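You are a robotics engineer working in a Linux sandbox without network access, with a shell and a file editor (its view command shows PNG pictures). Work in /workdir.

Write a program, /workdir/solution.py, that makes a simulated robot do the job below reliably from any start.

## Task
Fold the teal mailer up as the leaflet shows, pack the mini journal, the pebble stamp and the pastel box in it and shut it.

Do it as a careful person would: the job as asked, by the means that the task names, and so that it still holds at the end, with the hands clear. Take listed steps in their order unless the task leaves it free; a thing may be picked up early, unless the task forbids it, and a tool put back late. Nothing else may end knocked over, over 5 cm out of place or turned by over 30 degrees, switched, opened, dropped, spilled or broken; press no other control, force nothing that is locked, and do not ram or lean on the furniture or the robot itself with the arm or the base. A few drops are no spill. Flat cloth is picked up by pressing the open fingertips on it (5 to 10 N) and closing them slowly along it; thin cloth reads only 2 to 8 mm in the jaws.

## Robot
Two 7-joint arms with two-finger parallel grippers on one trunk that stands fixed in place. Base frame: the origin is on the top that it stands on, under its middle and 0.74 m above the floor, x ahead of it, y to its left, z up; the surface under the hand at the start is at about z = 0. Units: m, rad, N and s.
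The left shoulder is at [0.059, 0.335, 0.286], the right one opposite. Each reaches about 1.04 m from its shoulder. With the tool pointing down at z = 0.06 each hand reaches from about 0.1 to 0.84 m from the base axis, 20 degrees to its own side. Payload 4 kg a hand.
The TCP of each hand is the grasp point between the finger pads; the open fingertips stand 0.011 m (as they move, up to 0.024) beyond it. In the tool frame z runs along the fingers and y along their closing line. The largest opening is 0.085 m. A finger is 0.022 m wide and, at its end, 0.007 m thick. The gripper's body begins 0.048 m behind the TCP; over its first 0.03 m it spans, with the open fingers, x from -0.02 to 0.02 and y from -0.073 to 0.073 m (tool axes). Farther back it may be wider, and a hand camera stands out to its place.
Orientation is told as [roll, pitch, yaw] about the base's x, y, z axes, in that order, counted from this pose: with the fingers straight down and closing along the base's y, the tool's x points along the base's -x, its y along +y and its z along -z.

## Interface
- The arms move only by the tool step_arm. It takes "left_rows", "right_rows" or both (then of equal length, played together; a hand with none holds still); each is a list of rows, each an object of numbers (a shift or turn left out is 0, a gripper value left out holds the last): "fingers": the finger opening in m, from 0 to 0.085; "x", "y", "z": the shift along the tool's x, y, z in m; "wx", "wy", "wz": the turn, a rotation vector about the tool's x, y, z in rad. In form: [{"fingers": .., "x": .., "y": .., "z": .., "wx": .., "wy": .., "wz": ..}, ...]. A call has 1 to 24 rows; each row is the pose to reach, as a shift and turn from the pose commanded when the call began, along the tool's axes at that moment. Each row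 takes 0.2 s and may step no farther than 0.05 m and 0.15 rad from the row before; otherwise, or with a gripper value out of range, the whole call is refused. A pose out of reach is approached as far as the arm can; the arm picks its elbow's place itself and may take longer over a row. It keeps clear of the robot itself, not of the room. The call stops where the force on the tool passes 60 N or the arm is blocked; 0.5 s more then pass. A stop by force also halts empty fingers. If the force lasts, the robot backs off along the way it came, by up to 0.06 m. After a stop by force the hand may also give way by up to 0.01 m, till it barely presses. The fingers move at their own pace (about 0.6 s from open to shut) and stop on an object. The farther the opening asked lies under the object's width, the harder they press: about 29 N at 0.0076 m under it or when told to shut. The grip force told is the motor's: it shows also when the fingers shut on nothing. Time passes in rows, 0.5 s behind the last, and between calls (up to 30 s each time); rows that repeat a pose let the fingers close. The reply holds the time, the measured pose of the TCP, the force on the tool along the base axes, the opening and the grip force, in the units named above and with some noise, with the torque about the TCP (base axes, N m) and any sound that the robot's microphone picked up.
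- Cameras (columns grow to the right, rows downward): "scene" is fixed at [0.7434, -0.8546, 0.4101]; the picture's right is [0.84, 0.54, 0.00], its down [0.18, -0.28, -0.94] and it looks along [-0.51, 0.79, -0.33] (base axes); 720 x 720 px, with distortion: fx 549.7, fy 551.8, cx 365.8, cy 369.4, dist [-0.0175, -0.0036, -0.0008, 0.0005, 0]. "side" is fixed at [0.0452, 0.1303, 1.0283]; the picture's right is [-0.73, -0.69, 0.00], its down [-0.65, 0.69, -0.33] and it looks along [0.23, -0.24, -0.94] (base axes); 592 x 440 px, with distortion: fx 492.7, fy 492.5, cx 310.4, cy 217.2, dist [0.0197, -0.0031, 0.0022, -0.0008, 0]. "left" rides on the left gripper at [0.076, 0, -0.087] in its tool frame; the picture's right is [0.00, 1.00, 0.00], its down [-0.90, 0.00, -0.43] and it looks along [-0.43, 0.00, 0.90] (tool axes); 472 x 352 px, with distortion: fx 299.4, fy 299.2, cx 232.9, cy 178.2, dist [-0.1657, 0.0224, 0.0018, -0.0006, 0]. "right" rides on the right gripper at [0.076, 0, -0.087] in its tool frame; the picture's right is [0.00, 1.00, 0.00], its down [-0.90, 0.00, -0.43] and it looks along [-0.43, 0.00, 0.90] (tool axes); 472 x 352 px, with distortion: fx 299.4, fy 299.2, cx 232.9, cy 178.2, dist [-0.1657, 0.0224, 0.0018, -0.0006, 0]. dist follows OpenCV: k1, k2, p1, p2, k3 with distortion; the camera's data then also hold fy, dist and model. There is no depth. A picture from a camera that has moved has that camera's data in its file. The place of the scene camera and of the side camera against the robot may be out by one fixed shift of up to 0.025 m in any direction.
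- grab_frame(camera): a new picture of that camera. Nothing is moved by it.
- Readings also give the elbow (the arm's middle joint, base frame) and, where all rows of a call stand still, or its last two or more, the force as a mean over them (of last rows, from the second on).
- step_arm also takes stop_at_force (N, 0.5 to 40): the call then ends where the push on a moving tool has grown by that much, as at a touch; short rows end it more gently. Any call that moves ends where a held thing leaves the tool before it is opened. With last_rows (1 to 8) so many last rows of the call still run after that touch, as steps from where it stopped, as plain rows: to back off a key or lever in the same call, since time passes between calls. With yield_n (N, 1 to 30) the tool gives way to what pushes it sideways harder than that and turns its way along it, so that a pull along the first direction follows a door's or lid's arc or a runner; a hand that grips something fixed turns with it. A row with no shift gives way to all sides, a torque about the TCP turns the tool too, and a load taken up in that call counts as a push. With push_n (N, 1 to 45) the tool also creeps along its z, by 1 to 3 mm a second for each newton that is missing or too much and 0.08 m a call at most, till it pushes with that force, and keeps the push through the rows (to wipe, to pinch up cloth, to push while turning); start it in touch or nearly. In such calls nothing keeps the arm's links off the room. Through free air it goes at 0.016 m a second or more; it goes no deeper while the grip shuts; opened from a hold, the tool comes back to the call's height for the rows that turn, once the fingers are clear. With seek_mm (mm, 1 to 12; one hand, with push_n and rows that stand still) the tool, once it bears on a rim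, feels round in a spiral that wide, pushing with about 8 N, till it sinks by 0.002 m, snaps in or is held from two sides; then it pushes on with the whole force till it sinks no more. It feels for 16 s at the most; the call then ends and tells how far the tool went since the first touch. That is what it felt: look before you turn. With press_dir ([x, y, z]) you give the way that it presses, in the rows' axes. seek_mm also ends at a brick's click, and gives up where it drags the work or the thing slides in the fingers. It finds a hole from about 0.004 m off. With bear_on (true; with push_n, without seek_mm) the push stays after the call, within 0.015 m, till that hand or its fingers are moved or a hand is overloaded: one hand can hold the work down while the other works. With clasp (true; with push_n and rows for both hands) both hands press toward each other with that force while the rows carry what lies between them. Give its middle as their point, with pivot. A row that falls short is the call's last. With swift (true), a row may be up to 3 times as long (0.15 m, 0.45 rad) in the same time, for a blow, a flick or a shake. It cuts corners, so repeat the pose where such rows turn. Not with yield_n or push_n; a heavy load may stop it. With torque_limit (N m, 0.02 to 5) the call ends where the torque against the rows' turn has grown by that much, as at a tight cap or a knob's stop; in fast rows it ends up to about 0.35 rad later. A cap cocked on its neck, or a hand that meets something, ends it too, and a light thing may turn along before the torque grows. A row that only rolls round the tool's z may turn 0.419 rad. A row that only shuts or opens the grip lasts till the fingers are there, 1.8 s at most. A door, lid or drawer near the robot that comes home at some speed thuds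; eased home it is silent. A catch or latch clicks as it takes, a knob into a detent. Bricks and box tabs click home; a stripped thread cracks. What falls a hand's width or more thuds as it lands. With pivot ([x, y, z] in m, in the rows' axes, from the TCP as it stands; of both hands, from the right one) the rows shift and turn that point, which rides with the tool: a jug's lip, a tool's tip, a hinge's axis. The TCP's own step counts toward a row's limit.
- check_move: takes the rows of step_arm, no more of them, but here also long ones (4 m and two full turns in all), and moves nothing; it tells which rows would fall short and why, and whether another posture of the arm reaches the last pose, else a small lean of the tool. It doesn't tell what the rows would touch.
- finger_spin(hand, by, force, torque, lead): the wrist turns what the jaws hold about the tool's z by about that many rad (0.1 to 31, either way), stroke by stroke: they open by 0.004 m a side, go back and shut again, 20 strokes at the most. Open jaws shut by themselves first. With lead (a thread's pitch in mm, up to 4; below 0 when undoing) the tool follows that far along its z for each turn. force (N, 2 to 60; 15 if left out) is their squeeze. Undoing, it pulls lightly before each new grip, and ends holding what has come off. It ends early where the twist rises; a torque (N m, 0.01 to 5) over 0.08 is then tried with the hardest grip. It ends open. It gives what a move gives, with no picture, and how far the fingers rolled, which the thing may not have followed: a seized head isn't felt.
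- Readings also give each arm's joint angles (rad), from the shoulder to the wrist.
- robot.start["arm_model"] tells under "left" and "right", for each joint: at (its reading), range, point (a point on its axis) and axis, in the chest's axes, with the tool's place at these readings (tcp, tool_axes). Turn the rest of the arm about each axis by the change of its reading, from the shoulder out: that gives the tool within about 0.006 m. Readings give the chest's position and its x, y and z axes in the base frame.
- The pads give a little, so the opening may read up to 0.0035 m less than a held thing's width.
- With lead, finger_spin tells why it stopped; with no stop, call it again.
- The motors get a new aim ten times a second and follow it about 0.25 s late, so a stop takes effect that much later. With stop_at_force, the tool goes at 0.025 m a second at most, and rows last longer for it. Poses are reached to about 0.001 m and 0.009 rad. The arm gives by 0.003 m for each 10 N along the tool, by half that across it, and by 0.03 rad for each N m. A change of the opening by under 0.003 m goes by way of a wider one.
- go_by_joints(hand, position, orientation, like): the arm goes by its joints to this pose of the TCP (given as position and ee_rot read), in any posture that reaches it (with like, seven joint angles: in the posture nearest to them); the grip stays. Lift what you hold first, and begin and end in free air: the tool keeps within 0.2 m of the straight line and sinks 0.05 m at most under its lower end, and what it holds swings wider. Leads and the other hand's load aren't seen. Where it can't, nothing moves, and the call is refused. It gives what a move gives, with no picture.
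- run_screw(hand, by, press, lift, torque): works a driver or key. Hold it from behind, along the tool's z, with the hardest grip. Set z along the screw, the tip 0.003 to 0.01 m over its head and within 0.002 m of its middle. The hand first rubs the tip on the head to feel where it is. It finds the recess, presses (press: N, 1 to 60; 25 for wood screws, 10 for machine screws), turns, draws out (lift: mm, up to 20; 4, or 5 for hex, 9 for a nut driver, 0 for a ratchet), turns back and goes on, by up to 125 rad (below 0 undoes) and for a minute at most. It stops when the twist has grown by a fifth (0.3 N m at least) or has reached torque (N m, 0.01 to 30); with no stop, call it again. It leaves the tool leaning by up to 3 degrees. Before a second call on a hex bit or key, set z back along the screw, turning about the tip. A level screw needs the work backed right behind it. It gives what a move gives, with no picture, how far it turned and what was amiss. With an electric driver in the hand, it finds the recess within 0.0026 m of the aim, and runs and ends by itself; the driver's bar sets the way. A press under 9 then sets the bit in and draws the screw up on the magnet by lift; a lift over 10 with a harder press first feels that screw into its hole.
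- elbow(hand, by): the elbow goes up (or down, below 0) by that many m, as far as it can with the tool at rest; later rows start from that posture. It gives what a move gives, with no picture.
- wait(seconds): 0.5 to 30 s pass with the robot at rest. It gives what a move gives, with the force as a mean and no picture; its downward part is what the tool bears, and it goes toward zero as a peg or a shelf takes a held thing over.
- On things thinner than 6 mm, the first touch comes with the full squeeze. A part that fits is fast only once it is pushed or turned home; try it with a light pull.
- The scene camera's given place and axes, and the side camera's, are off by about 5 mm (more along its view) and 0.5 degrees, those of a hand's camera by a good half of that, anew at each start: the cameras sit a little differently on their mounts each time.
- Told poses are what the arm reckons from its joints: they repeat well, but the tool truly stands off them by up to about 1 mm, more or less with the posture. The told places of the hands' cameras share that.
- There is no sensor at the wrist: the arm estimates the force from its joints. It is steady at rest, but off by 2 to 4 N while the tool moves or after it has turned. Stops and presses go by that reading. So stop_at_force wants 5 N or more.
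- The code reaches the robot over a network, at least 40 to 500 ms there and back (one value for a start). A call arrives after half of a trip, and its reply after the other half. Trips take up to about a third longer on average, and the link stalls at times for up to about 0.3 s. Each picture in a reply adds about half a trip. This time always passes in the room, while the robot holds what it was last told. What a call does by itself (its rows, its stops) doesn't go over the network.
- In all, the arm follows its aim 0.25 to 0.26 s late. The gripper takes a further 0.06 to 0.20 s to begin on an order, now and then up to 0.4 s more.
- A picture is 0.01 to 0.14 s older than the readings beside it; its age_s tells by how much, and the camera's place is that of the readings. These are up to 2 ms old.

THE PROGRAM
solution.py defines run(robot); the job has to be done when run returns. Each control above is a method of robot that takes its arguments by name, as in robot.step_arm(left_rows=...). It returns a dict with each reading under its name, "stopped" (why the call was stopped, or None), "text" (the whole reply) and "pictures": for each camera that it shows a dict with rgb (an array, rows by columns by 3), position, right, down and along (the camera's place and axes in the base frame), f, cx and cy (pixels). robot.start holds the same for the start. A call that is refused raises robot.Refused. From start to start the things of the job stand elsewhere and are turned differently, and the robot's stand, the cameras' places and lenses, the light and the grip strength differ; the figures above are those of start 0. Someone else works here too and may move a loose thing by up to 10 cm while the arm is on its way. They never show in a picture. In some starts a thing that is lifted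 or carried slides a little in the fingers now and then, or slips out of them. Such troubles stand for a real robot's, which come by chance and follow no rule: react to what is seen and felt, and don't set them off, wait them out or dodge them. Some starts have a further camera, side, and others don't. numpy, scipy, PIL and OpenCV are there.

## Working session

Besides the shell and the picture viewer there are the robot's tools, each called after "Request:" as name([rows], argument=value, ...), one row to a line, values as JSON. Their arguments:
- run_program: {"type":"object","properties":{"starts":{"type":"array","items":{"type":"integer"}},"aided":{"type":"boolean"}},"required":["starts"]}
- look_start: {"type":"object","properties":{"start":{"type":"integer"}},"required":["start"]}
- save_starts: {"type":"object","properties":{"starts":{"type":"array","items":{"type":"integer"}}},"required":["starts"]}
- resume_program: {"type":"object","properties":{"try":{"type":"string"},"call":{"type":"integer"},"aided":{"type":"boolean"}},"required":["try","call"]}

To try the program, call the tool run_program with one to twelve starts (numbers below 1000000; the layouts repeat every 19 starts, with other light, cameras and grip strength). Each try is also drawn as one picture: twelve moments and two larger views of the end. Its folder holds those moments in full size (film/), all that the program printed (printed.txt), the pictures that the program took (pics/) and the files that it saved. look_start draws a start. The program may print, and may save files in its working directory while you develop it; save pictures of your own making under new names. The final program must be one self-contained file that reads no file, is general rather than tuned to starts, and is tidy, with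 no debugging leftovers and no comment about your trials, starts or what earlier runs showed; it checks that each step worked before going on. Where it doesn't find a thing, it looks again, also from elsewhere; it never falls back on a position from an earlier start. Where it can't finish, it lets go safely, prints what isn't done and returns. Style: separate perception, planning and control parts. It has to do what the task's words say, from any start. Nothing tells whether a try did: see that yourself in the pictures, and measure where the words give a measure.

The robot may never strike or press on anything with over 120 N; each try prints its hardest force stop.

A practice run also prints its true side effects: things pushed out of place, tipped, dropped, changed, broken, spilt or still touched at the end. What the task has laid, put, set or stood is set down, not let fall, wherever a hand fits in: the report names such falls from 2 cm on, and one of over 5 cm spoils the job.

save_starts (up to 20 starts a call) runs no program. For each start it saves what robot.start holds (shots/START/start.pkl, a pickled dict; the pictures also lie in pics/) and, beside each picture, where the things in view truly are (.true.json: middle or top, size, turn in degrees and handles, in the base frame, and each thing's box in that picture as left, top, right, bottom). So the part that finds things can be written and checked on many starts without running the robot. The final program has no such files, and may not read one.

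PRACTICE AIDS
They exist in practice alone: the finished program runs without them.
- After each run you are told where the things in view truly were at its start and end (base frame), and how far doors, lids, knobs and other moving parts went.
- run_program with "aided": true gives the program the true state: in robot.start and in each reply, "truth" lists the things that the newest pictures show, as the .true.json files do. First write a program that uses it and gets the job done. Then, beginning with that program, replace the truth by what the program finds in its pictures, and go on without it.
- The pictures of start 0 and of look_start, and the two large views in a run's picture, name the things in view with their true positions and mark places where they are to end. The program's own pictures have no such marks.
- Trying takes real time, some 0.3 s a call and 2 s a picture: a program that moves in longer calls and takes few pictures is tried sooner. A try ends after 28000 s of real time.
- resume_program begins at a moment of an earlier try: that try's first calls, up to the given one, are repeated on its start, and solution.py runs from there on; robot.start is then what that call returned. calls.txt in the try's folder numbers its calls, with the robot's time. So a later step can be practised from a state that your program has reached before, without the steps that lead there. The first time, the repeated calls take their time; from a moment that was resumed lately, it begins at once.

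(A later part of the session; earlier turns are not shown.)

```bash
cd /workdir; cat src/d_strokes.py
```

```text
# ======================================================================
# Planning: the strokes, in the mailer frame
# ======================================================================

HOLD_FORCE = 36.0
CREASE_FORCE = 38.0
CREASE_DWELL = 9.0
SLOW = 8.0


@dataclass
class Key:
    """A pose on a stroke.

    `pace` is the length of the rows that lead to it. With `feel` a touch on the way there ends the stroke.
    With `push` the hand goes toward it only till it presses with that force.
    """
    tcp: np.ndarray
    tool: np.ndarray
    opening: float = 0.0
    pace: float = 0.02
    dwell: float = 0.0
    feel: bool = False
    push: float = 0.0
    mark: str = None

    def placed(self, place):
        origin, axes = frame_of(place)
        return replace(self, tcp=origin + axes @ self.tcp, tool=axes @ self.tool)


@dataclass
class Step:
    """One fold: ways to hold the card down, ways to make the stroke, and the angles it leaves.

    The first of these angles may fall short by `shortfall`. With `in_line` the stroke pushes hard
    along X and would turn the card unless it is held in line with that push.
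    """
    name: str
    holds: list
    strokes: list
    leaves: dict
    shortfall: float = 22.0
    workers: tuple = HANDS
    in_line: bool = False


def key(point, tool, opening=0.0, contact=(0, 0), pace=20.0, **more):
    """The pose that puts a place on the fingertips (`contact`, along the tool's x and y) at a point."""
    tcp = np.asarray(point, float) - tool @ [*contact, fingertip_lead(opening)]
    return Key(tcp * MM, tool, opening * MM, pace * MM, **more)


def variants(stroke, *fixed, **choices):
    return [stroke(*fixed, **dict(zip(choices, values))) for values in itertools.product(*choices.values())]


def way_out(keys, stop):
    """Keys that lead out of a stroke from where it stopped: backward, unless its work lies behind it."""
    offsets = np.array([np.append(k.tcp - stop.tcp, k.opening - stop.opening) for k in keys])
    passed = np.argmin(norm(offsets[:-1]) + norm(offsets[1:]) - norm(np.diff(offsets, axis=0))) + 1
    way = keys[passed + 1:] if any(k.dwell >= 1 for k in keys[:passed]) else keys[:passed][::-1]
    return [Key(k.tcp, k.tool, k.opening, SLOW * MM) for k in way if not k.push]


def lower_side(axis):
    return -np.sign(round(axis[2], 3))


def hold(spot, toward, tilt, height=CARD, depth=28.0):
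    """Press the shut fingers on the card. They lean only along their stiff direction."""
    tool = lean(heading(toward), tilt) @ upright(heading(toward))
    contact = (FINGER_HALF_WIDTH * lower_side(tool[:, 0]), 0)
    point = np.append(spot, height)
    return [key(point - 90 * tool[:, 2], tool, 0, contact), key(point + 6 * Z, tool, 0, contact),
            key(point - 7 * Z, tool, 0, contact, 5), key(point - depth * Z, tool, 0, contact, push=HOLD_FORCE)]


def side_wall_holds():
    return [hold((15, 112 * s), 90 * s, 25, WALL - 3, 17) for s in SIDES]


def pinch(point, tool):
    """Come down over an upright panel and shut the fingers on it."""
    point = np.asarray(point, float)
    return [key(point - 70 * tool[:, 2], tool, 60), key(point, tool, 60), key(point, tool, 0, dwell=0.8)]


def take_handle(crease, outward, along, sway, flip):
    """Pinch a panel that stands half up or upright on a crease across X, to slide the mailer by it."""
    def at(out, z, opening, **more):
        return key([crease + out * outward, along, z], lean(Y, sway) @ upright(Y * flip), opening, **more)

    return [at(13, 95, 80), at(13, 30, 80), at(2, 30, 25, pace=5), at(0, 30, 0, dwell=0.8)]


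def drop_handle(keys):
    return [replace(keys[-2], dwell=0.6), keys[1], keys[0]]


def tipped_inward(k, end, degrees):
    """A key turned about the crease of the front wall (end 1) or of the back wall (end -1)."""
    pivot, turn = np.array([end * HALF_DEPTH, 0, CARD / 2]) * MM, lean(-end * X, degrees)
    return replace(k, tcp=pivot + turn @ (k.tcp - pivot), tool=turn @ k.tool, pace=3 * MM, dwell=3)


def square_front_wall(along, sway, flip):
    """Pinch the front wall upright, since folding its ears has pushed it outward."""
    keys = take_handle(HALF_DEPTH, 1, along, sway, flip)
    return keys + [tipped_inward(keys[-1], 1, 3)] + drop_handle(keys)


def square_back_wall(side, tilt):
    """Pull the back wall upright by one of its ears."""
    keys = pinch([-22, (EAR_CREASE + CARD / 2) * side, 25], lean(X, tilt) @ upright(X))
    pulled = tipped_inward(keys[-1], -1, 13)
    return keys + [pulled, replace(pulled, opening=keys[0].opening, dwell=0.6), keys[0]]


def handles(folds):
    panels = (("front wall", HALF_DEPTH, 1), ("tuck flap", -HALF_DEPTH - WALL - LID, -1))
    raised = [(crease, outward) for name, crease, outward in panels if folds.get(name, 0) > 35]
    return variants(take_handle, *raised[0], along=(40, -40), sway=(0, -20, 20), flip=(1, -1)) if raised else []


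def pinch_side_wall(side, tilt):
    return pinch([22, (SIDE_CREASE - WALL_TOP / 2) * side, 38], lean(X, tilt) @ upright(X))


class Edge:
    """Poses of the side of the shut fingers against a panel whose crease lies `crease` mm out."""

    def __init__(self, outward, crease, along, sway, flip):
        self.outward, self.crease, self.along, self.sway, self.flip = outward, crease, along, sway, flip

    def at(self, out, z, tilt=0.0, **more):
        across = np.cross(Z, self.outward)
        tool = lean(self.outward, tilt) @ lean(across, self.sway) @ upright(self.outward * self.flip)
        contact = (-FINGER_HALF_WIDTH * self.flip, FINGER_THICKNESS * lower_side(tool[:, 1]))
        return key(self.outward * (self.crease + out) + across * self.along + Z * z, tool, 0, contact, **more)

    def bend(self, radius, angle, tilt=0.0, **more):
        out, z = polar(radius, angle) + polar(CARD / 2, angle - 90)
        return self.at(out, CARD / 2 + z, tilt, **more)

    def prise(self, length, bite=13.0):
        """Push against the edge of a flat panel and lift it by friction."""
        keys = [self.at(length + 7, 40), self.at(length + 7, 4), self.at(length + 6, -1.5, pace=SLOW),
                self.at(length - bite, -3.2, pace=SLOW, mark="in")]
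        for angle in np.linspace(0, 55, 9)[1:]:
            out, z = polar(length - bite, angle) + polar(CARD, angle - 90)
            keys.append(self.at(out, CARD / 2 + z))
        keys[-1].mark = "lift"
        return keys

    def overbend(self, depth, tilt):
        """Bend a raised wall nearly flat, pressing down to a height of `depth`, and let the crease set."""
        return ([self.bend(52, angle, tilt) for angle in (85, 100, 115, 128, 140)]
                + [self.at(-44, 20, tilt, pace=SLOW), self.at(-45, depth, tilt, push=CREASE_FORCE, dwell=CREASE_DWELL)]
                + [self.bend(53, angle, tilt) for angle in (145, 125, 100)])


def prise_flap(outward, crease, length, along, sway, flip):
    """Lift a flat panel and bend it enough to stay half up."""
    edge = Edge(outward, crease, along, sway, flip)
    return (edge.prise(length) + [edge.bend(length - 11, angle) for angle in (68, 85, 100)]
            + [edge.bend(length - 11, 110, dwell=1), edge.at(10, length - 4), edge.at(length, length),
               edge.at(length, 85)])


def crease_front_wall(along, sway, tilt, flip):
    edge = Edge(X, HALF_DEPTH, along, sway, flip)
    way_in = [edge.at(65, 90, tilt), edge.at(62, 30, tilt), edge.at(22, 42, tilt)]
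    return way_in + edge.overbend(12, tilt) + [edge.at(25, 52, tilt), edge.at(50, 90, tilt)]


def raise_back_wall(along, sway, flip):
    """Pinch the tuck flap and pull the lid and the back wall up by it."""
    def at(out, z, opening=0, tilt=0, **more):
        tool = lean(X, tilt) @ lean(Y, sway) @ upright(Y * flip)
        return key([-HALF_DEPTH - out, along, z], tool, opening, **more)

    def arc(angle, opening=0, tilt=0, stretch=0, up=28.5, **more):
        out, z = polar(WALL + LID + stretch, angle) + polar(up, 90 + tilt)
        return at(out, z + CARD / 2, opening, tilt, **more)

    return ([at(186, 75, 80), at(186, 30, 80), at(175, 30, 25, pace=5), arc(0, dwell=0.6, mark="pinch")]
            + [arc(angle, stretch=min(5, angle / 10)) for angle in np.arange(12.5, 100, 12.5)]
            + [arc(100, stretch=5, dwell=5, mark="up"), arc(85, stretch=2), arc(70), arc(55, tilt=10),
               arc(40, tilt=25, mark="re"), arc(45, 60, dwell=0.5), arc(45, 60, up=80)])


def crease_back_wall(along, sway, tilt):
    """Push the lid upright from behind and overbend the back wall; the holding hand bends the lid back."""
    edge = Edge(-X, HALF_DEPTH, along, sway, 1)
    return ([edge.at(190, 110), edge.at(185, 14), edge.at(110, 14, tilt / 2), edge.at(45, 28, tilt), edge.at(23, 45, tilt)]
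            + edge.overbend(2, tilt) + [edge.at(23, 40, tilt), edge.at(63, 20, tilt), edge.at(175, 20), edge.at(200, 100)])


def fold_ear(end, side):
    """Sweep an ear inwards from far out, since overbending its wall has splayed it.

    At a back ear the hand also has to lean clear of the lid's wing.
    """
    wide, sway = (25, 0) if end > 0 else (42, 7)

    def at(x, y, z, tilt, sway=0, **more):
        return key([x * end, y * side, z], lean(X, sway) @ lean(Y * side, tilt) @ upright(X), **more)

    def bend(angle, radius=38, tilt=25, sway=sway, **more):
        normal = polar(1, angle)
        standoff = CARD / 2 + np.abs(normal) @ [FINGER_HALF_WIDTH, FINGER_THICKNESS + 1]
        x, y = [HALF_DEPTH + CARD / 2, EAR_CREASE] + polar(radius, angle + 90) + standoff * normal
        return at(x, y, 13, tilt, sway, **more)

    return [at(122, 195, 75, wide), at(122, 130, 13, wide), at(92, 134, 13, wide), bend(0, 44, wide, 0, mark="b"),
            bend(30, 44, wide, 0), bend(60, 38, (wide + 25) / 2), bend(90), bend(120), bend(138),
            bend(156, dwell=CREASE_DWELL, mark="over"), bend(120), at(24, 110, 13, 25, sway), at(24, 135, 13, 25, sway),
            at(20, 160, 70, 25)]


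def prise_inner_wall(side, along, sway):
    edge = Edge(Y * side, SIDE_CREASE + WALL + WALL_TOP / 2, -along * side, sway, 1)
    return (edge.prise(INNER_WALL + WALL_TOP / 2, bite=11) + [edge.bend(52, 68, 5), edge.bend(52, 88, 15)]
            + [edge.bend(52, 106, 25, dwell=4, mark="over"), edge.at(13, 58, 20), edge.at(60, 56, 10), edge.at(60, 85, 10)])


def raise_outer_wall(side, sway):
    """Pinch the inner wall and pull the outer wall up by it."""
    tool = lean(X, sway) @ upright(X)

    def at(y, z, opening, **more):
        return key([0, y * side, z], tool, opening, **more)

    def arc(angle, opening=0, **more):
        out, z = polar(WALL, angle) + polar(WALL_TOP, (angle + 90) / 2)
        return at(SIDE_CREASE + out, z + 29.5, opening, **more)

    return ([at(184, 80, 80), at(184, 26, 80), at(168, 34, 25, pace=5), arc(0, dwell=0.6, mark="pinch")]
            + [arc(angle) for angle in range(15, 90, 15)]
            + [arc(93, dwell=4, mark="up"), arc(75), arc(60), arc(60, 50), at(135, 135, 50)])


def iron_wall_top(side):
    """Lay the inner wall over the ears and press the narrow wall top flat, which would otherwise not bend."""
    edge = Edge(Y * side, SIDE_CREASE, 0, 0, 1)
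    return [edge.at(95, 125), edge.at(85, 72), edge.at(45, 80), edge.at(10, 90), edge.at(-14, 88),
            edge.at(-17, 70, pace=SLOW), edge.at(-27, 58, pace=4), edge.at(-28, 42, push=30, dwell=CREASE_DWELL), edge.at(-20, 75, pace=SLOW),
            edge.at(10, 95), edge.at(70, 110)]


def roll_inner_wall(side, sway):
    """One finger rolls the inner wall over the ears; then the jaws squeeze the double wall till its tabs click."""
    def at(y, z, tilt, opening, finger, **more):
        tool = lean(Y * side, tilt) @ lean(X, sway) @ upright(X)
        return key([0, y * side, z], tool, opening, (0, finger * np.sign(tool[1, 1] * side) * opening / 2), **more)

    return [at(195, 90, 30, 50, 1), at(150, 38, 35, 55, 1), at(118, 48, 32, 55, 1), at(98, 52, 28, 50, 1),
            at(98, 50, 12, 44, 1), at(99, 46, 0, 37, 1), at(99, 12, 0, 31, 1, pace=SLOW, dwell=0.4, mark="j"),
            at(99, 14, 0, 20, 1), at(95, 18, 0, 3, 0, pace=1, dwell=1, mark="shut"), at(95, 10, 0, 7, 0, pace=2, dwell=0.6, mark="k"),
            at(95, 6, 0, 10, 0, pace=2, dwell=1, mark="l"), at(95, 6, 0, 14, 0, dwell=0.6, mark="m"),
            at(95, 10, 0, 40, 0, dwell=0.6), at(95, 80, 0, 40, 0), at(93, 80, 0, 0, 0, dwell=0.6, mark="free"), at(93, 70, 0, 0, 0),
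            at(93, 44, 0, 0, 0, push=30, dwell=4), at(93, 70, 0, 0, 0, pace=SLOW), at(100, 110, 0, 0, 0)]


def fold_wing(side, flip):
    """Push the wing forward until the lid stands, then slide the jaws over the lid and the wing."""
    tool = lean(Y * side, 45) @ upright(Y * side * flip)

    def at(back, front, y, z, **more):
        return key([(back + front) / 2, y * side, z], tool, front - back, **more)

    return [at(-140, -140, 195, 125), at(-135, -135, 120, 86), at(-90, -90, 120, 104), at(-52, -52, 118, 116),
            at(-48, -38, 108, 122, mark="c"), at(-90, -38, 102, 124, mark="d"), at(-90, -36, 74, 124, mark="e"), at(-66, -34, 70, 124),
            at(-60, -33, 56, 124, mark="g"), at(-59, -39, 55, 124, dwell=CREASE_DWELL, mark="over"), at(-66, -22, 66, 124),
            at(-78, -20, 90, 126), at(-78, -20, 140, 160)]


def on_tuck(lid, tuck, along, off=0.0):
    """X and Z of a point `along` the tuck flap and `off` its outside, at the given lid and flap angles."""
    hinge = np.array([-HALF_DEPTH - CARD / 2, WALL + CARD / 2])
    return hinge + polar(LID, 90 - lid) + polar(along, 90 - lid - tuck) + polar(off, 180 - lid - tuck)


def fold_tuck(along, sway, flip):
    """Pinch the tuck flap and fold it forward, which also leans the lid back out of the way."""
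    def at(x, z, tilt, opening, **more):
        return key([x, along, z], lean(X, tilt) @ lean(Y, sway) @ upright(Y * flip), opening, **more)

    return ([at(-68, 250, 0, 80), at(-68, 205, 0, 80), at(*on_tuck(-5, 5, 30), 0, 0, pace=5, dwell=0.6, mark="pinch")]
            + [at(*on_tuck(-70 * t, 105 * t, 30), 35 * t, 0) for t in (0.25, 0.5, 0.75)]
            + [at(*on_tuck(-70, 105, 30), 35, 0, dwell=5, mark="over"), at(*on_tuck(-55, 80, 30), 25, 0),
               at(*on_tuck(-38, 58, 30), 20, 0, mark="bent"), at(*on_tuck(-38, 58, 30), 20, 50, dwell=0.4), at(*on_tuck(-38, 58, 80), 20, 50)])


def shut_lid(along, sway, flip):
    """One finger curls the tuck flap in behind the front wall; the other presses the lid home."""
    def at(x, z, tilt, opening, finger, **more):
        tool = lean(X, tilt) @ lean(Y, sway) @ upright(Y * flip)
        return key([x, along, z], tool, opening, (0, finger * np.sign(tool[0, 1]) * opening / 2), **more)

    curl = ((-35, 58, 0, 0), (-15, 58, 0, 0), (0, 60, 0, 20), (20, 64, 0, 55), (40, 74, 5, 68), (52, 88, 12, 68), (57, 100, 16, 65), (61, 109, 18, 60),
            (66, 109, 20, 58), (71, 107, 20, 58))
    return ([at(-185, 230, 0, 0, 0), at(-175, 160, 0, 0, 0)]
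            + [at(*on_tuck(lid, tuck, 36, CARD / 2), tilt, opening, 1, mark=f"L{lid}" if lid > 30 or lid == -15 else None) for lid, tuck, tilt, opening in curl]
            + [at(-3, 76, 10, 70, -1, mark="down"), at(10, 69, 0, 70, -1), at(25, 61, 0, 60, -1, dwell=CREASE_DWELL, mark="press"),
               at(25, 130, 0, 60, -1)])


def folding_steps():
    both, sways = (1, -1), (0, -15, 15)

    def holds(spots, towards, tilts):
        return variants(hold, tilt=tilts, toward=towards, spot=spots)

    def between_walls(y, towards):
        return [hold([0, y] - polar(11 + 0.9 * tilt, toward), toward, tilt) for toward in towards for tilt in (12, 25)]

    beside = [hold((-25, 150 * s), toward * s, tilt) for s in SIDES for toward in (60, 90) for tilt in (10, 25)]
    steps = [
        Step("prise the front wall", holds([(-28, -55), (-28, 55), (-28, 0)], (90, 270, 135, 225, 180), (15, 30)),
             variants(prise_flap, X, HALF_DEPTH, WALL, along=(35, -35, 70, -70), sway=sways, flip=both),
             {"front wall": 52}, in_line=True),
        Step("prise the tuck flap", holds([(-140, -45), (-140, 45), (-140, 0)], (-90, 90, -45, 45, 0), (15, 30)),
             variants(prise_flap, -X, HALF_DEPTH + WALL + LID, TUCK, along=(30, -30, 48, -48), sway=sways, flip=both),
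             {"tuck flap": 52}, in_line=True),
        Step("raise the back wall", holds([(20, -60), (20, 60)], (-90, -45, 0, 45, 90), (18,)),
             variants(raise_back_wall, along=(30, -30), sway=sways, flip=both), {"back wall": 46, "tuck flap": 21}, 15),
        Step("crease the back wall", holds([(24, -55), (24, 55)], (0,), (22,)),
             variants(crease_back_wall, along=(45, -45), sway=sways, tilt=(20,)),
             {"back wall": 90, "lid": -34, "tuck flap": 17, "left back ear": -44, "right back ear": -44}, 7),
        Step("crease the front wall", beside,
             variants(crease_front_wall, along=(35, -35), sway=sways, tilt=(0, 15), flip=both),
             {"front wall": 91, "left front ear": -27, "right front ear": -27}, 7),
    ]
    floor = {s: between_walls(-55 * s, (-90 * s, -45 * s, 0)) for s in SIDES}
    for s, side in SIDES.items():
        for e, end in ((1, "front"), (-1, "back")):
            steps.append(Step(f"fold the {side} {end} ear", floor[s], [fold_ear(e, s)], {f"{side} {end} ear": 88}))
    steps += [
        Step("square the back wall", None, variants(square_back_wall, side=SIDES, tilt=(0, 15)), {"back wall": 90}, 10),
        Step("square the front wall", None, variants(square_front_wall, along=(0,), sway=sways, flip=both),
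             {"front wall": 90}, 10),
    ]
    for s, side in reversed(SIDES.items()):
        steps += [
            Step(f"prise the {side} inner wall", holds([(10, 128 * s)], towards=(-90 * s,), tilts=(14,)),
                 variants(prise_inner_wall, s, along=(0,), sway=sways), {f"{side} inner wall": 55}),
            Step(f"raise the {side} outer wall", floor[s], variants(raise_outer_wall, s, sway=(0, 12)),
                 {f"{side} outer wall": 50, f"{side} inner wall": 28}),
            Step(f"iron the {side} wall top", floor[s], [iron_wall_top(s)], {f"{side} wall top": 50}),
            Step(f"roll the {side} inner wall", floor[s], variants(roll_inner_wall, s, sway=(0, 12)),
                 {f"{side} outer wall": 90, f"{side} wall top": 90, f"{side} inner wall": 90}),
        ]
    for s, side in SIDES.items():
        steps.append(Step(f"fold the {side} lid wing", holds([(-5, -14 * s)], towards=(0,), tilts=(0,)),
                          variants(fold_wing, s, flip=(1,)), {f"{side} lid wing": 92, "lid": -13}))
    steps.append(Step("fold the tuck flap", variants(pinch_side_wall, side=SIDES, tilt=(15,)),
                      variants(fold_tuck, along=(40, -40), sway=sways, flip=both), {"tuck flap": 57, "lid": -35}))
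    return steps


def shutting_step():
    return Step("shut the lid", side_wall_holds(), variants(shut_lid, along=(0,), sway=(0, -15, 15), flip=(1, -1)),
                {"lid": 90, "tuck flap": 90})


GRIP_DEPTH = 10.0
PACKING_X = -4.0
ENTRY_X = 25.0
PACKING_HALF_LENGTH = 76.5
SET_DOWN_Y = 21.0
CARRY_HEIGHTS = (30.0, 82.0)


def on_thing(thing, tilt, foot, slack, spot=(0, 0), **more):
    """The jaws round a thing whose foot is at a height, `slack` wider than the thing, the camera towards X."""
    return key([*spot, foot + thing.height - GRIP_DEPTH], lean(X, tilt) @ upright(X), thing.width + slack, **more)


def gripping(thing, tilt, foot, spot=(0, 0), **more):
    return replace(on_thing(thing, tilt, foot, 0, spot, **more), opening=(thing.width - 13) * MM)


def pick_up(thing, tilt, level):
    return [on_thing(thing, tilt, 90, WIDE_OPEN - thing.width), on_thing(thing, tilt, 70, 26),
            on_thing(thing, tilt, level + 2, 26, pace=5, feel=True), gripping(thing, tilt, level, dwell=1.0)]


def put_in(thing, tilt, spot):
    """Bring a thing in from the front, clear of the lid's wings, and lower it till it touches."""
    high = CARRY_HEIGHTS[1]
    return [gripping(thing, tilt, high, (ENTRY_X, spot[1])), gripping(thing, tilt, high - 6, spot, pace=SLOW),
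            gripping(thing, tilt, 16, spot, pace=5, feel=True), gripping(thing, tilt, CARD - 6, spot, pace=2, feel=True)]


def packing_step(thing, y, hand, tilt):
    return Step(f"pack the {thing.name}", None, [put_in(thing, tilt, (PACKING_X, y))], {}, workers=(hand,))


def footprint(thing, place):
    """The lowest and the highest X and Y (mm) of a thing at a place in the mailer frame."""
    corners = to_world(place, thing.corners())[:, :2] / MM
    return np.array([corners.min(0), corners.max(0)])


def set_down_y(packed, side):
    """Where to lower a thing: into the widest gap between those packed, but near the middle, where the hand fits."""
    spans = sorted(tuple(footprint(thing, place)[:, 1]) for thing, place in packed.items())
    gaps = np.r_[-PACKING_HALF_LENGTH, np.ravel(spans), PACKING_HALF_LENGTH].reshape(-1, 2)
    return np.clip(gaps[np.diff(gaps).argmax()].mean() + side * SET_DOWN_Y, -SET_DOWN_Y, SET_DOWN_Y)


def push_aside(thing, place, side, tilt):
    """Push a thing along the mailer's floor to its side, stopping short of where the lid's wing comes down."""
    def at(y, z, **more):
        return key([np.clip(place[0] / MM, -15, 15), y * side, z], lean(X, tilt) @ upright(X), **more)

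    behind = min(footprint(thing, place)[:, 1] * side) - FINGER_THICKNESS - 5
    crosswise = abs(np.cos(place[2])) > 0.7
    end = PACKING_HALF_LENGTH - (thing.length if crosswise else thing.width) - FINGER_THICKNESS
    return [at(0, 130), at(behind, 50), at(behind, 15, pace=3, feel=True), at(end, 15, pace=5, dwell=0.4),
            at(end - 6, 17, pace=SLOW), at(10, 50), at(0, 130)]


def pushing_step(thing, place, side, held):
    strokes = variants(push_aside, thing, place, side, tilt=(0, 13, 26))
    return Step(f"push the {thing.name} aside", side_wall_holds() if held else None, strokes, {})


def lies_inside(place):
    return np.all(np.abs(place[:2]) < np.array([HALF_DEPTH, SIDE_CREASE]) * MM)


def lies_aside(thing, place, side):
    return side * place[1] / MM > PACKING_HALF_LENGTH - thing.width / 2 - 6
```

```bash
cd /workdir; cat src/e_planner.py src/f_rig.py
```

```text
# ======================================================================
# Planning: which hand, which posture, and where the mailer should lie
# ======================================================================

SWIVELS = np.radians([0.0, -35.0, 35.0])
AMPLE = 0.03
ENOUGH = 0.015
HAND_ROOM = 0.11
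JOINT_WEIGHTS = np.array([1, 1, 1, 1, 0.6, 0.6, 0.3])
PLACE_WEIGHTS = np.array([6, 6, 1.5])


def distance_to_rod(points, start, end, radius):
    start, span = np.float32(start), np.float32(np.subtract(end, start))
    offset = points - start
    return norm(offset - np.clip(offset @ span / (span @ span), 0, 1)[..., None] * span) - radius


def telling_poses(strokes, count=6):
    """The first and the last pose of each stroke and the few that lie farthest apart."""
    marks = np.array([np.r_[k.tcp, k.tcp - 0.3 * k.tool[:, 2]] for k in strokes[0]])
    chosen = [0, len(marks) - 1]
    while len(chosen) < min(count, len(marks)):
        chosen.append(norm(marks[:, None] - marks[chosen]).min(1).argmax())
    keys = [[stroke[i] for i in sorted(chosen)] for stroke in strokes]
    return np.array([[k.tcp for k in row] for row in keys]), np.array([[k.tool for k in row] for row in keys])


def shortest_free_path(nodes, weights, room_at, wanted):
    """A chain of nodes from the first to the second that keeps the wanted room, save close to these two; or None."""
    room = np.minimum(room_at(nodes), wanted)
    useful = np.union1d([0, 1], np.flatnonzero(room >= wanted)[:120])
    nodes, room = nodes[useful], room[useful]
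    cost = norm((nodes[:, None] - nodes) * weights) + 0.4
    for _ in range(200):
        previous = dijkstra(cost, indices=1, return_predecessors=True)[1]
        if previous[0] < 0:
            return None
        path = [0]
        while path[-1] != 1:
            a, b = path[-1], previous[path[-1]]
            between = np.linspace(nodes[a], nodes[b], int(25 * cost[a, b]))
            growth = 2 * wanted * norm((between - nodes[a]) * weights)
            needed = np.minimum(wanted, np.minimum(room[a] + growth, room[b] + growth[::-1]))
            if np.any(room_at(between) < needed - 0.004):
                cost[a, b] = cost[b, a] = 0
                break
            path.append(b)
        else:
            return nodes[path[1:]]
    return None


def places_between(start, goal):
    """The start, the goal and places scattered about the line between them."""
    chance = np.random.default_rng()
    between = start + chance.random((600, 1)) * (goal - start) + chance.normal(0, [0.08, 0.08, 0.35], (600, 3))
    return np.vstack([start, goal, between])


def in_small_steps(places):
    legs = [np.linspace(a, b, 2 + int(10 * norm((b - a) * PLACE_WEIGHTS)))[1:] for a, b in zip(places, places[1:])]
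    return np.vstack([places[0], *legs])


@dataclass
class Move:
    """A stroke given to a hand, with the joint angles to begin it from."""
    hand: str
    keys: list
    joints: np.ndarray


class Planner:
    """Rates strokes by their margin: the least room (m) to any limit or obstacle."""

    def __init__(self, arms, room):
        self.arms, self.room = arms, room

    def clearance(self, hand, balls):
        gaps = self.room.clearance(balls)
        gaps[..., 2:] = np.minimum(gaps[..., 2:], balls[..., 2:, 2] + AMPLE)
        for rod in STAND:
            gaps = np.minimum(gaps, distance_to_rod(balls, *rod))
        for owner, arm in self.arms.items():
            last = -4 if owner == hand else None
            base = distance_to_rod(balls[..., :last, :], arm.shoulder * [1, 1, 0], arm.shoulder, BASE_RADIUS)
            gaps[..., :last] = np.minimum(gaps[..., :last], base)
        return (gaps - ARM_RADII).min(-1)

    def options(self, hand, strokes, places, exact):
        """The best few (stroke, swivel) at each place: margins, stroke numbers, first joint angles, balls.

        With `exact` there is one place, and the strokes are rehearsed there.
        """
        tcp, tool = telling_poses(strokes)
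        origin, axes = frame_of(places)
        tcp = origin[:, None, None, None] + np.einsum("pij,vkj->pvki", axes, tcp)[:, :, None]
        tool = (axes[:, None, None] @ tool)[:, :, None]
        joints, balls, room = self.arms[hand].postures(tcp, tool, SWIVELS[:, None])
        margin = np.minimum(room, self.clearance(hand, balls)).min(-1)
        margin -= np.abs(np.diff(joints, axis=3)).max((3, 4)) > 2.0
        reluctance = 0.003 * np.abs(SWIVELS) + 0.002 * np.linspace(0, 1, len(strokes))[:, None]
        margin = (np.minimum(margin, AMPLE + 0.01 * margin) - reluctance).reshape(len(places), -1)
        best = np.argsort(-margin, axis=1, kind="stable")[:, :32 if exact else 12]
        pick = (np.arange(len(places))[:, None], *np.divmod(best, len(SWIVELS)))
        margin, numbers, joints, balls = np.take_along_axis(margin, best, 1), pick[1], joints[pick][:, :, 0], balls[pick]
        if exact:
            rehearsals = [self.rehearse(Move(hand, [k.placed(places[0]) for k in strokes[number]], first))
                          for number, first in zip(numbers[0], joints[0])]
            margin = np.minimum(margin, [room for room, _ in rehearsals])
            balls = np.array([[along for _, along in rehearsals]])
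        return margin, numbers, joints, balls

    def pairings(self, step, places, exact):
        """For each place, the best margin of a step and the moves of the holding and the working hand."""
        found = [(-1.0, None, None)] * len(places)
        levers = np.subtract.outer([keys[-1].tcp[1] for keys in step.holds or []],
                                   [keys[0].tcp[1] for keys in step.strokes])
        steadiness = AMPLE - 0.17 * np.abs(levers) * step.in_line
        for worker in step.workers:
            works, stroke, work_joints, work_balls = self.options(worker, step.strokes, places, exact)
            if not step.holds:
                for p, w in enumerate(works.argmax(1)):
                    if works[p, w] > found[p][0]:
                        found[p] = (works[p, w], None, Move(worker, step.strokes[stroke[p, w]], work_joints[p, w]))
                continue
            hopeful = np.flatnonzero(works.max(1) > -AMPLE)
            if not len(hopeful):
                continue
            holds, grip, hold_joints, hold_balls = self.options(other(worker), step.holds, places[hopeful], exact)
            for n, p in enumerate(hopeful):
                working = np.swapaxes(work_balls[p], 0, 1)
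                gaps = np.min([gap_between_arms(hold_balls[n, :, -1], pose) for pose in working]
                              + [gap_between_arms(hold_balls[n, :, 0], pose) for pose in working[[0, -1]]], axis=0)
                gaps = np.minimum(gaps, steadiness[np.ix_(grip[n], stroke[p])])
                margins = np.minimum(np.minimum(holds[n][:, None], works[p]), gaps)
                h, w = np.unravel_index((margins + 0.05 * (holds[n][:, None] + works[p])).argmax(), margins.shape)
                if margins[h, w] > found[p][0]:
                    found[p] = (margins[h, w], Move(other(worker), step.holds[grip[n, h]], hold_joints[n, h]),
                                Move(worker, step.strokes[stroke[p, w]], work_joints[p, w]))
        return found

    def card_clearance(self, places, card, may_slide_under):
        """Room round the card at each place. Flat card fits under the robot's feet."""
        points = to_world(places, card).astype(np.float32)
        feet = [(arm.shoulder * [1, 1, 0], arm.shoulder, BASE_RADIUS) for arm in self.arms.values()]
        to_robot = np.min([distance_to_rod(points, *rod) for rod in STAND + feet], axis=0)
        to_robot[..., may_slide_under & (card[:, 2] < 0.005)] = 1
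        return np.minimum(to_robot, self.room.clearance(points)).min(-1)

    def standing(self, places, folds):
        """Margin of the mailer itself at each place; its floor has to be on the table."""
        borne = self.room.bears(to_world(places, panel_corners("floor"))).all(-1)
        return np.where(borne, self.card_clearance(places, card_points(folds), True), -1.0)

    def rate(self, step, folds, places, exact=False):
        """As `pairings`, minding also that the panels which the step moves are free."""
        stages = np.array([card_points(folds | {name: (1 - t) * folds.get(name, 0) + t * angle
                                                for name, angle in step.leaves.items()}) for t in (0, 0.5, 1)])
        travel = norm(stages[2] - stages[0])
        swept = np.concatenate(stages[:, travel >= min(0.004, travel.max())])
        free = self.card_clearance(places, swept, False) + ENOUGH
        return [(min(margin, room), *moves) for (margin, *moves), room in zip(self.pairings(step, places, exact), free)]

    def good_places(self, steps, folds, place, things):
        """Places where the first of the steps can be made.

        Those come first that serve for more steps and keep away from the table's edge and from the things.
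        """
        chance, shunned = np.random.default_rng(), cKDTree(things[:, :2])
        centres, spread, found = place[None], np.array([0.25, 0.25, 0.9]), []
        for count in (300, 80, 40):
            places = centres[chance.integers(len(centres), size=3000)] + chance.normal(0, spread, (3000, 3))
            places = places[self.standing(places, folds) > ENOUGH][:count]
            served, margin = np.zeros(len(places)), np.full(len(places), AMPLE)
            alive, state = np.arange(len(places)), dict(folds)
            for step in steps:
                if not len(alive):
                    break
                margins = np.array([found[0] for found in self.rate(step, state, places[alive])])
                alive, margins = alive[margins > ENOUGH], margins[margins > ENOUGH]
                served[alive] += 1
                margin[alive] = np.minimum(margin[alive], margins)
                state |= step.leaves
            elbow_room = shunned.query(to_world(places, card_points(state))[..., :2])[0].min(-1)
            ease = 60 * margin + 10 * np.minimum(elbow_room, HAND_ROOM) + 20 * np.minimum(self.room.to_edge(places), 0.13)
            scores = served + ease - 0.5 * norm((places - place) * PLACE_WEIGHTS)
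            found = sorted(found + list(zip(scores[served > 0], places[served > 0])), key=lambda pair: -pair[0])
            if found:
                centres, spread = np.array([at for _, at in found[:6]]), np.array([0.04, 0.04, 0.15])
        return [at for _, at in found]

    def reach(self, hand, grip, places, rise=0.0):
        """Margins, joint angles and balls of an arm that holds a key's pose at each of the places."""
        origin, axes = frame_of(places)
        tcp = origin + axes @ grip.tcp + np.multiply.outer(rise, Z)
        joints, balls, room = self.arms[hand].postures(tcp, axes @ grip.tool, np.zeros(1))
        return np.minimum(room, self.clearance(hand, balls)), joints, balls

    def slide(self, folds, place, goal):
        """A move that takes hold of the mailer, its places and the arm's balls on the way to a goal, or None."""
        nodes = places_between(place, goal)
        nodes = nodes[np.union1d([0, 1], np.flatnonzero(self.standing(nodes, folds) > 0))]
        ways = [(min(self.reach(hand, k, nodes[:2])[0].min() for k in keys), hand, keys)
                for keys in handles(folds) for hand in HANDS]
        for margin, hand, keys in sorted(ways, key=lambda way: -min(way[0], AMPLE) + 0.1 * way[2][0].tool[2, 2])[:4]:
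            def room_at(places):
                return np.minimum(self.reach(hand, keys[-1], places)[0], self.standing(places, folds))

            path = shortest_free_path(nodes, PLACE_WEIGHTS, room_at, ENOUGH) if margin > 0.005 else None
            if path is not None:
                move, path = Move(hand, keys, self.reach(hand, keys[0], nodes[:1])[1][0]), in_small_steps([place, *path])
                margin, balls = self.rehearse(replace(move, keys=[keys[-1].placed(at) for at in path]))
                if margin > 0:
                    return move, path, balls
        return None

    def grips(self, thing, place):
        """Ways to pick up a thing, the best first: hand, tilt, the place as the grip counts it, joint angles."""
        found = []
        for hand, tilt, turn in itertools.product(HANDS, (0, 13, 26), (-np.pi / 2, np.pi / 2)):
            at = place + [0, 0, turn]
            margins, joints, _ = zip(*(self.reach(hand, k, at[None]) for k in pick_up(thing, tilt, 45)[:3:2]))
            if np.min(margins) > 0:
                found.append((min(np.min(margins), 0.01) - 0.0003 * tilt, (hand, tilt, at, joints[0][0])))
        return [grip for _, grip in sorted(found, key=lambda pair: -pair[0])]

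    def carry(self, hand, thing, tilt, place, goal, card):
        """Keys that carry a thing level from a place to a goal over the mailer; None if there is no way."""
        grip, tray, lid = gripping(thing, tilt, 0), cKDTree(card[:, :2]), cKDTree(card[card[:, 2] > 0.075])

        def heights(places):
            return np.interp(tray.query(places[:, :2])[0], (0.09, 0.15), CARRY_HEIGHTS[::-1]) * MM

        def room_at(places):
            margins, _, balls = self.reach(hand, grip, places, heights(places) + 0.02)
            rim = to_world(places, along_outline(thing.corners(), 0.015)[0]) + (heights(places)[:, None, None] + 0.01) * Z
            to_lid = np.minimum((lid.query(balls)[0] - ARM_RADII).min(-1), lid.query(rim)[0].min(-1))
            return np.min([margins, to_lid - 0.015, self.room.clearance(rim).min(-1)], axis=0)

        turn = wrap(goal[2] - place[2])
        for yaw in place[2] + np.array([turn, turn - np.sign(turn) * 2 * np.pi]):
            path = shortest_free_path(places_between(place, np.append(goal[:2], yaw)), PLACE_WEIGHTS, room_at, ENOUGH)
            if path is not None:
                places = in_small_steps([place, *path])
                return [gripping(thing, tilt, foot / MM, pace=20).placed(at) for at, foot in zip(places, heights(places))]
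        return None

    def viewpoints(self, hand, point, distance, card):
        """Free postures in which a hand's camera looks at a point, and the slant (degrees) of each view."""
        choices = [(0, 0)] + list(itertools.product((18, 36, 54), range(0, 360, 45)))
        slants, tools = [], []
        for (slant, bearing), side in itertools.product(choices, map(heading, range(0, 360, 30))):
            slants.append(slant)
            tools.append(lean(heading(bearing), slant) @ lean(-side, HAND_CAMERA_PITCH + 5) @ upright(side))
        slants, tools = np.array(slants), np.array(tools)
        backward = -rotation(-Y * np.radians(HAND_CAMERA_PITCH + 5))[:, 2]
        tcp = point + (distance / np.sqrt(np.cos(np.radians(slants))))[:, None] * (tools @ backward) - tools @ HAND_CAMERA
        joints, balls, room = self.arms[hand].postures(tcp, tools, np.zeros(1))
        gaps = np.minimum(self.clearance(hand, balls), (cKDTree(card).query(balls)[0] - ARM_RADII).min(-1))
        free = (room > 0.01) & (gaps > 0.05)
        return joints[free], slants[free]

    def rehearse(self, move):
        """The margin of a move and the arm's balls at its keys, with the elbow drifting as the robot lets it."""
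        arm, postures, reached = self.arms[move.hand], [move.joints], True
        for k in move.keys:
            joints = arm.track(postures[-1], k.tcp, k.tool) if reached else None
            reached = joints is not None
            postures.append(joints if reached else postures[-1])
        postures = np.array(postures[1:])
        balls, slack = arm.balls(postures), np.minimum(arm.high - postures, postures - arm.low).min()
        return min(0.15 * (slack - 0.03), self.clearance(move.hand, balls).min()) if reached else -1.0, balls

    def gap(self, postures):
        return gap_between_arms(*(self.arms[hand].balls(postures[hand])[None] for hand in HANDS))[0, 0]

    def route(self, hand, start, goal, other_joints, card):
        """Postures that lead a hand from `start` to `goal` in straight joint moves; None if there is no way."""
        arm = self.arms[hand]
        neighbour = self.arms[other(hand)].balls(other_joints)[None]
        tree = cKDTree(card)

        def room_at(postures):
            balls = arm.balls(postures)
            to_card = (tree.query(balls, distance_upper_bound=0.12)[0] - ARM_RADII).min(-1)
            above_table = balls[:, 0, 2] - 0.035
            return np.min([self.clearance(hand, balls), gap_between_arms(balls, neighbour)[:, 0] - 0.01,
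                           0.6 * to_card, above_table], axis=0)

        def way_up(joints):
            """Postures straight above one, and the number of the first that is in the open."""
            chain, (tcp, tool) = [joints], arm.forward(joints)[:2]
            for rise in (0.05, 0.1, 0.17, 0.25):
                if (joints := arm.track(chain[-1], tcp + rise * Z, tool)) is not None:
                    chain.append(joints)
            room = room_at(np.array(chain))
            return chain, np.argmax((room > ENOUGH) & (np.minimum.accumulate(room) > room[0] - 0.008))

        if norm(goal - start) < 0.05:
            return []
        (leaving, out), (arriving, down) = way_up(start), way_up(goal)
        nodes = np.array([leaving[out], arriving[down]] + leaving[out + 1:] + arriving[down + 1:])
        chance = np.random.default_rng()
        ends = nodes[chance.integers(len(nodes), size=(2, 400))]
        spread = ends[0] + chance.random((400, 1)) * (ends[1] - ends[0]) + chance.normal(0, 0.3, (400, 7))
        spread[::2, 1] -= chance.random(200)
        nodes = np.vstack([nodes, np.clip(spread, arm.low + 0.1, arm.high - 0.1)])
        for wanted in (AMPLE, AMPLE / 3):
            path = shortest_free_path(nodes, JOINT_WEIGHTS, room_at, wanted)
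            if path is not None:
                return leaving[1:out + 1] + list(path) + arriving[:down][::-1]
        return None


# ======================================================================
# Control: the robot's calls
# ======================================================================

ROW_TIME = 0.2
ROW_TURN = 0.14
ROWS_PER_CALL = 24
OPENING_STEP = 0.0034
TOUCH = 7.0
LEAST_SOFTNESS = 0.00022


def rows_between(start, goal):
    turn = turn_between(start.tool, goal.tool)
    count = int(np.ceil(max(norm(goal.tcp - start.tcp) / goal.pace, norm(turn) / ROW_TURN,
                            abs(goal.opening - start.opening) / 0.03, 0.5)))
    return [Key(start.tcp + (goal.tcp - start.tcp) * t, start.tool @ rotation(turn * t),
                start.opening + (goal.opening - start.opening) * t) for t in np.arange(1, count + 1) / count]


class Rig:
    """Turns keys into calls and keeps the newest readings."""

    def __init__(self, robot):
        self.robot, self.reading, self.heard = robot, robot.start, ""
        self.loaded = None
        chest = np.array(robot.start["chest position"])
        self.arms = {hand: Arm(robot.start["arm_model"][hand], chest) for hand in HANDS}
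        self.aim = {hand: Key(*self.pose(hand), self.opening(hand)) for hand in HANDS}

    def pose(self, hand):
        turn = Rotation.from_euler("xyz", self.reading[f"{hand}_ee_rot"]).as_matrix()
        return np.array(self.reading[f"{hand}_position"]), turn @ TOOL_AT_REST

    def joints(self, hand):
        return np.array(self.reading[f"{hand}_joint angles"])

    def opening(self, hand):
        return self.reading[f"{hand}_gripper_width"]

    def force(self, hand):
        return np.array(self.reading[f"{hand}_force"])

    def give(self, hand):
        """How far a hand has been pushed off its aim."""
        return self.pose(hand)[0] - self.aim[hand].tcp

    def picture(self, camera):
        return self.robot.grab_frame(camera=camera)["pictures"][camera]

    def note(self, reply):
        self.reading = reply
        self.heard += reply["text"]
        return reply

    def take_aim_from_reading(self, hand):
        self.aim[hand] = Key(*self.pose(hand), self.aim[hand].opening)

    def play(self, hand, keys):
        """Go through keys in straight lines. Returns whether a touch ended the move early."""
        rows = []
        for goal in keys:
            if goal.push or goal.feel:
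                self.send(hand, rows)
                rows = []
            leg = rows_between(rows[-1] if rows else self.aim[hand], goal)
            if goal.push:
                self.press(hand, goal)
            elif goal.feel:
                if self.send(hand, leg, stop_at_force=TOUCH):
                    return True
            elif goal.dwell > 1.5:
                self.send(hand, rows + leg)
                self.wait(goal.dwell - 1)
                rows = []
            else:
                rows += leg + leg[-1:] * round(goal.dwell / ROW_TIME)
        return self.send(hand, rows)

    def press(self, hand, goal):
        """Go toward a key as far as it takes to press with its force, and follow the card as it yields."""
        for pause in np.array([0.2, 0.8]) * goal.dwell:
            for _ in range(5):
                force, way = norm(self.force(hand)), goal.tcp - self.aim[hand].tcp
                softness = norm(self.give(hand)) / force if force > 2 * TOUCH else LEAST_SOFTNESS
                advance = min((goal.push - force) * softness, norm(way), 0.012)
                if advance < 0.7 * MM:
                    break
                self.shift(hand, advance * unit(way), pace=4 * MM)
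            if pause:
                self.wait(pause)

    def wait(self, seconds):
        self.note(self.robot.wait(seconds=float(seconds)))

    def send(self, hand, rows, **feeling):
        while rows:
            start, batch = self.aim[hand], rows[:ROWS_PER_CALL]
            reply = self.note(self.robot.step_arm(**{f"{hand}_rows": [self.row(start, k) for k in batch]}, **feeling))
            self.aim[hand], done = batch[-1], len(batch)
            if reply["stopped"] or "out of reach" in reply["text"]:
                number = re.search(r"row (\d+)", reply["stopped"] or reply["text"])
                done = min(int(number[1]), done) if number else done
                self.aim[hand] = Key(*self.pose(hand), batch[done - 1].opening)
                if norm(self.force(other(hand))) < 2 * TOUCH:
                    self.take_aim_from_reading(other(hand))
                if "left the tool" not in (reply["stopped"] or ""):
                    if reply["stopped"] and feeling:
                        return True
                elif self.loaded != hand:
                    return self.play(hand, [replace(k, pace=0.045, dwell=0) for k in rows[done - 1:]])
                raise Setback(reply["stopped"] or f"out of the {hand} hand's reach")
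            rows = rows[done:]
        return False

    @staticmethod
    def row(start, goal):
        change = np.r_[start.tool.T @ (goal.tcp - start.tcp), turn_between(start.tool, goal.tool)]
        fingers = min(round(goal.opening / OPENING_STEP) * OPENING_STEP, WIDE_OPEN * MM)
        return dict(zip(("x", "y", "z", "wx", "wy", "wz"), change.tolist()), fingers=fingers)

    def open(self, hand, opening):
        if abs(self.aim[hand].opening - opening) > MM:
            self.play(hand, [Key(self.aim[hand].tcp, self.aim[hand].tool, opening, dwell=0.4)])

    def shift(self, hand, by, **more):
        aim = self.aim[hand]
        self.play(hand, [Key(aim.tcp + by, aim.tool, aim.opening, **more)])

    def swing(self, hand, goal):
        """A straight move of the joints, in pieces short enough to keep the robot on that line."""
        start = self.joints(hand)
        for joints in np.linspace(start, goal, 2 + int(norm((goal - start) * JOINT_WEIGHTS)))[1:]:
            tcp, tool = self.arms[hand].forward(joints)[:2]
            orientation = Rotation.from_matrix(tool @ TOOL_AT_REST).as_euler("xyz")
            try:
                self.note(self.robot.go_by_joints(hand=hand, position=tcp.tolist(), orientation=orientation.tolist(),
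                                                  like=joints.tolist()))
            except self.robot.Refused:
                if norm(joints - self.joints(hand)) < 0.5:
                    self.play(hand, [Key(tcp, tool, self.aim[hand].opening)])
                else:
                    self.swing(hand, (joints + self.joints(hand)) / 2)
                    self.swing(hand, joints)
            self.take_aim_from_reading(hand)
            if self.reading["stopped"]:
                raise Setback(f"the {hand} hand: {self.reading['stopped']}")
```

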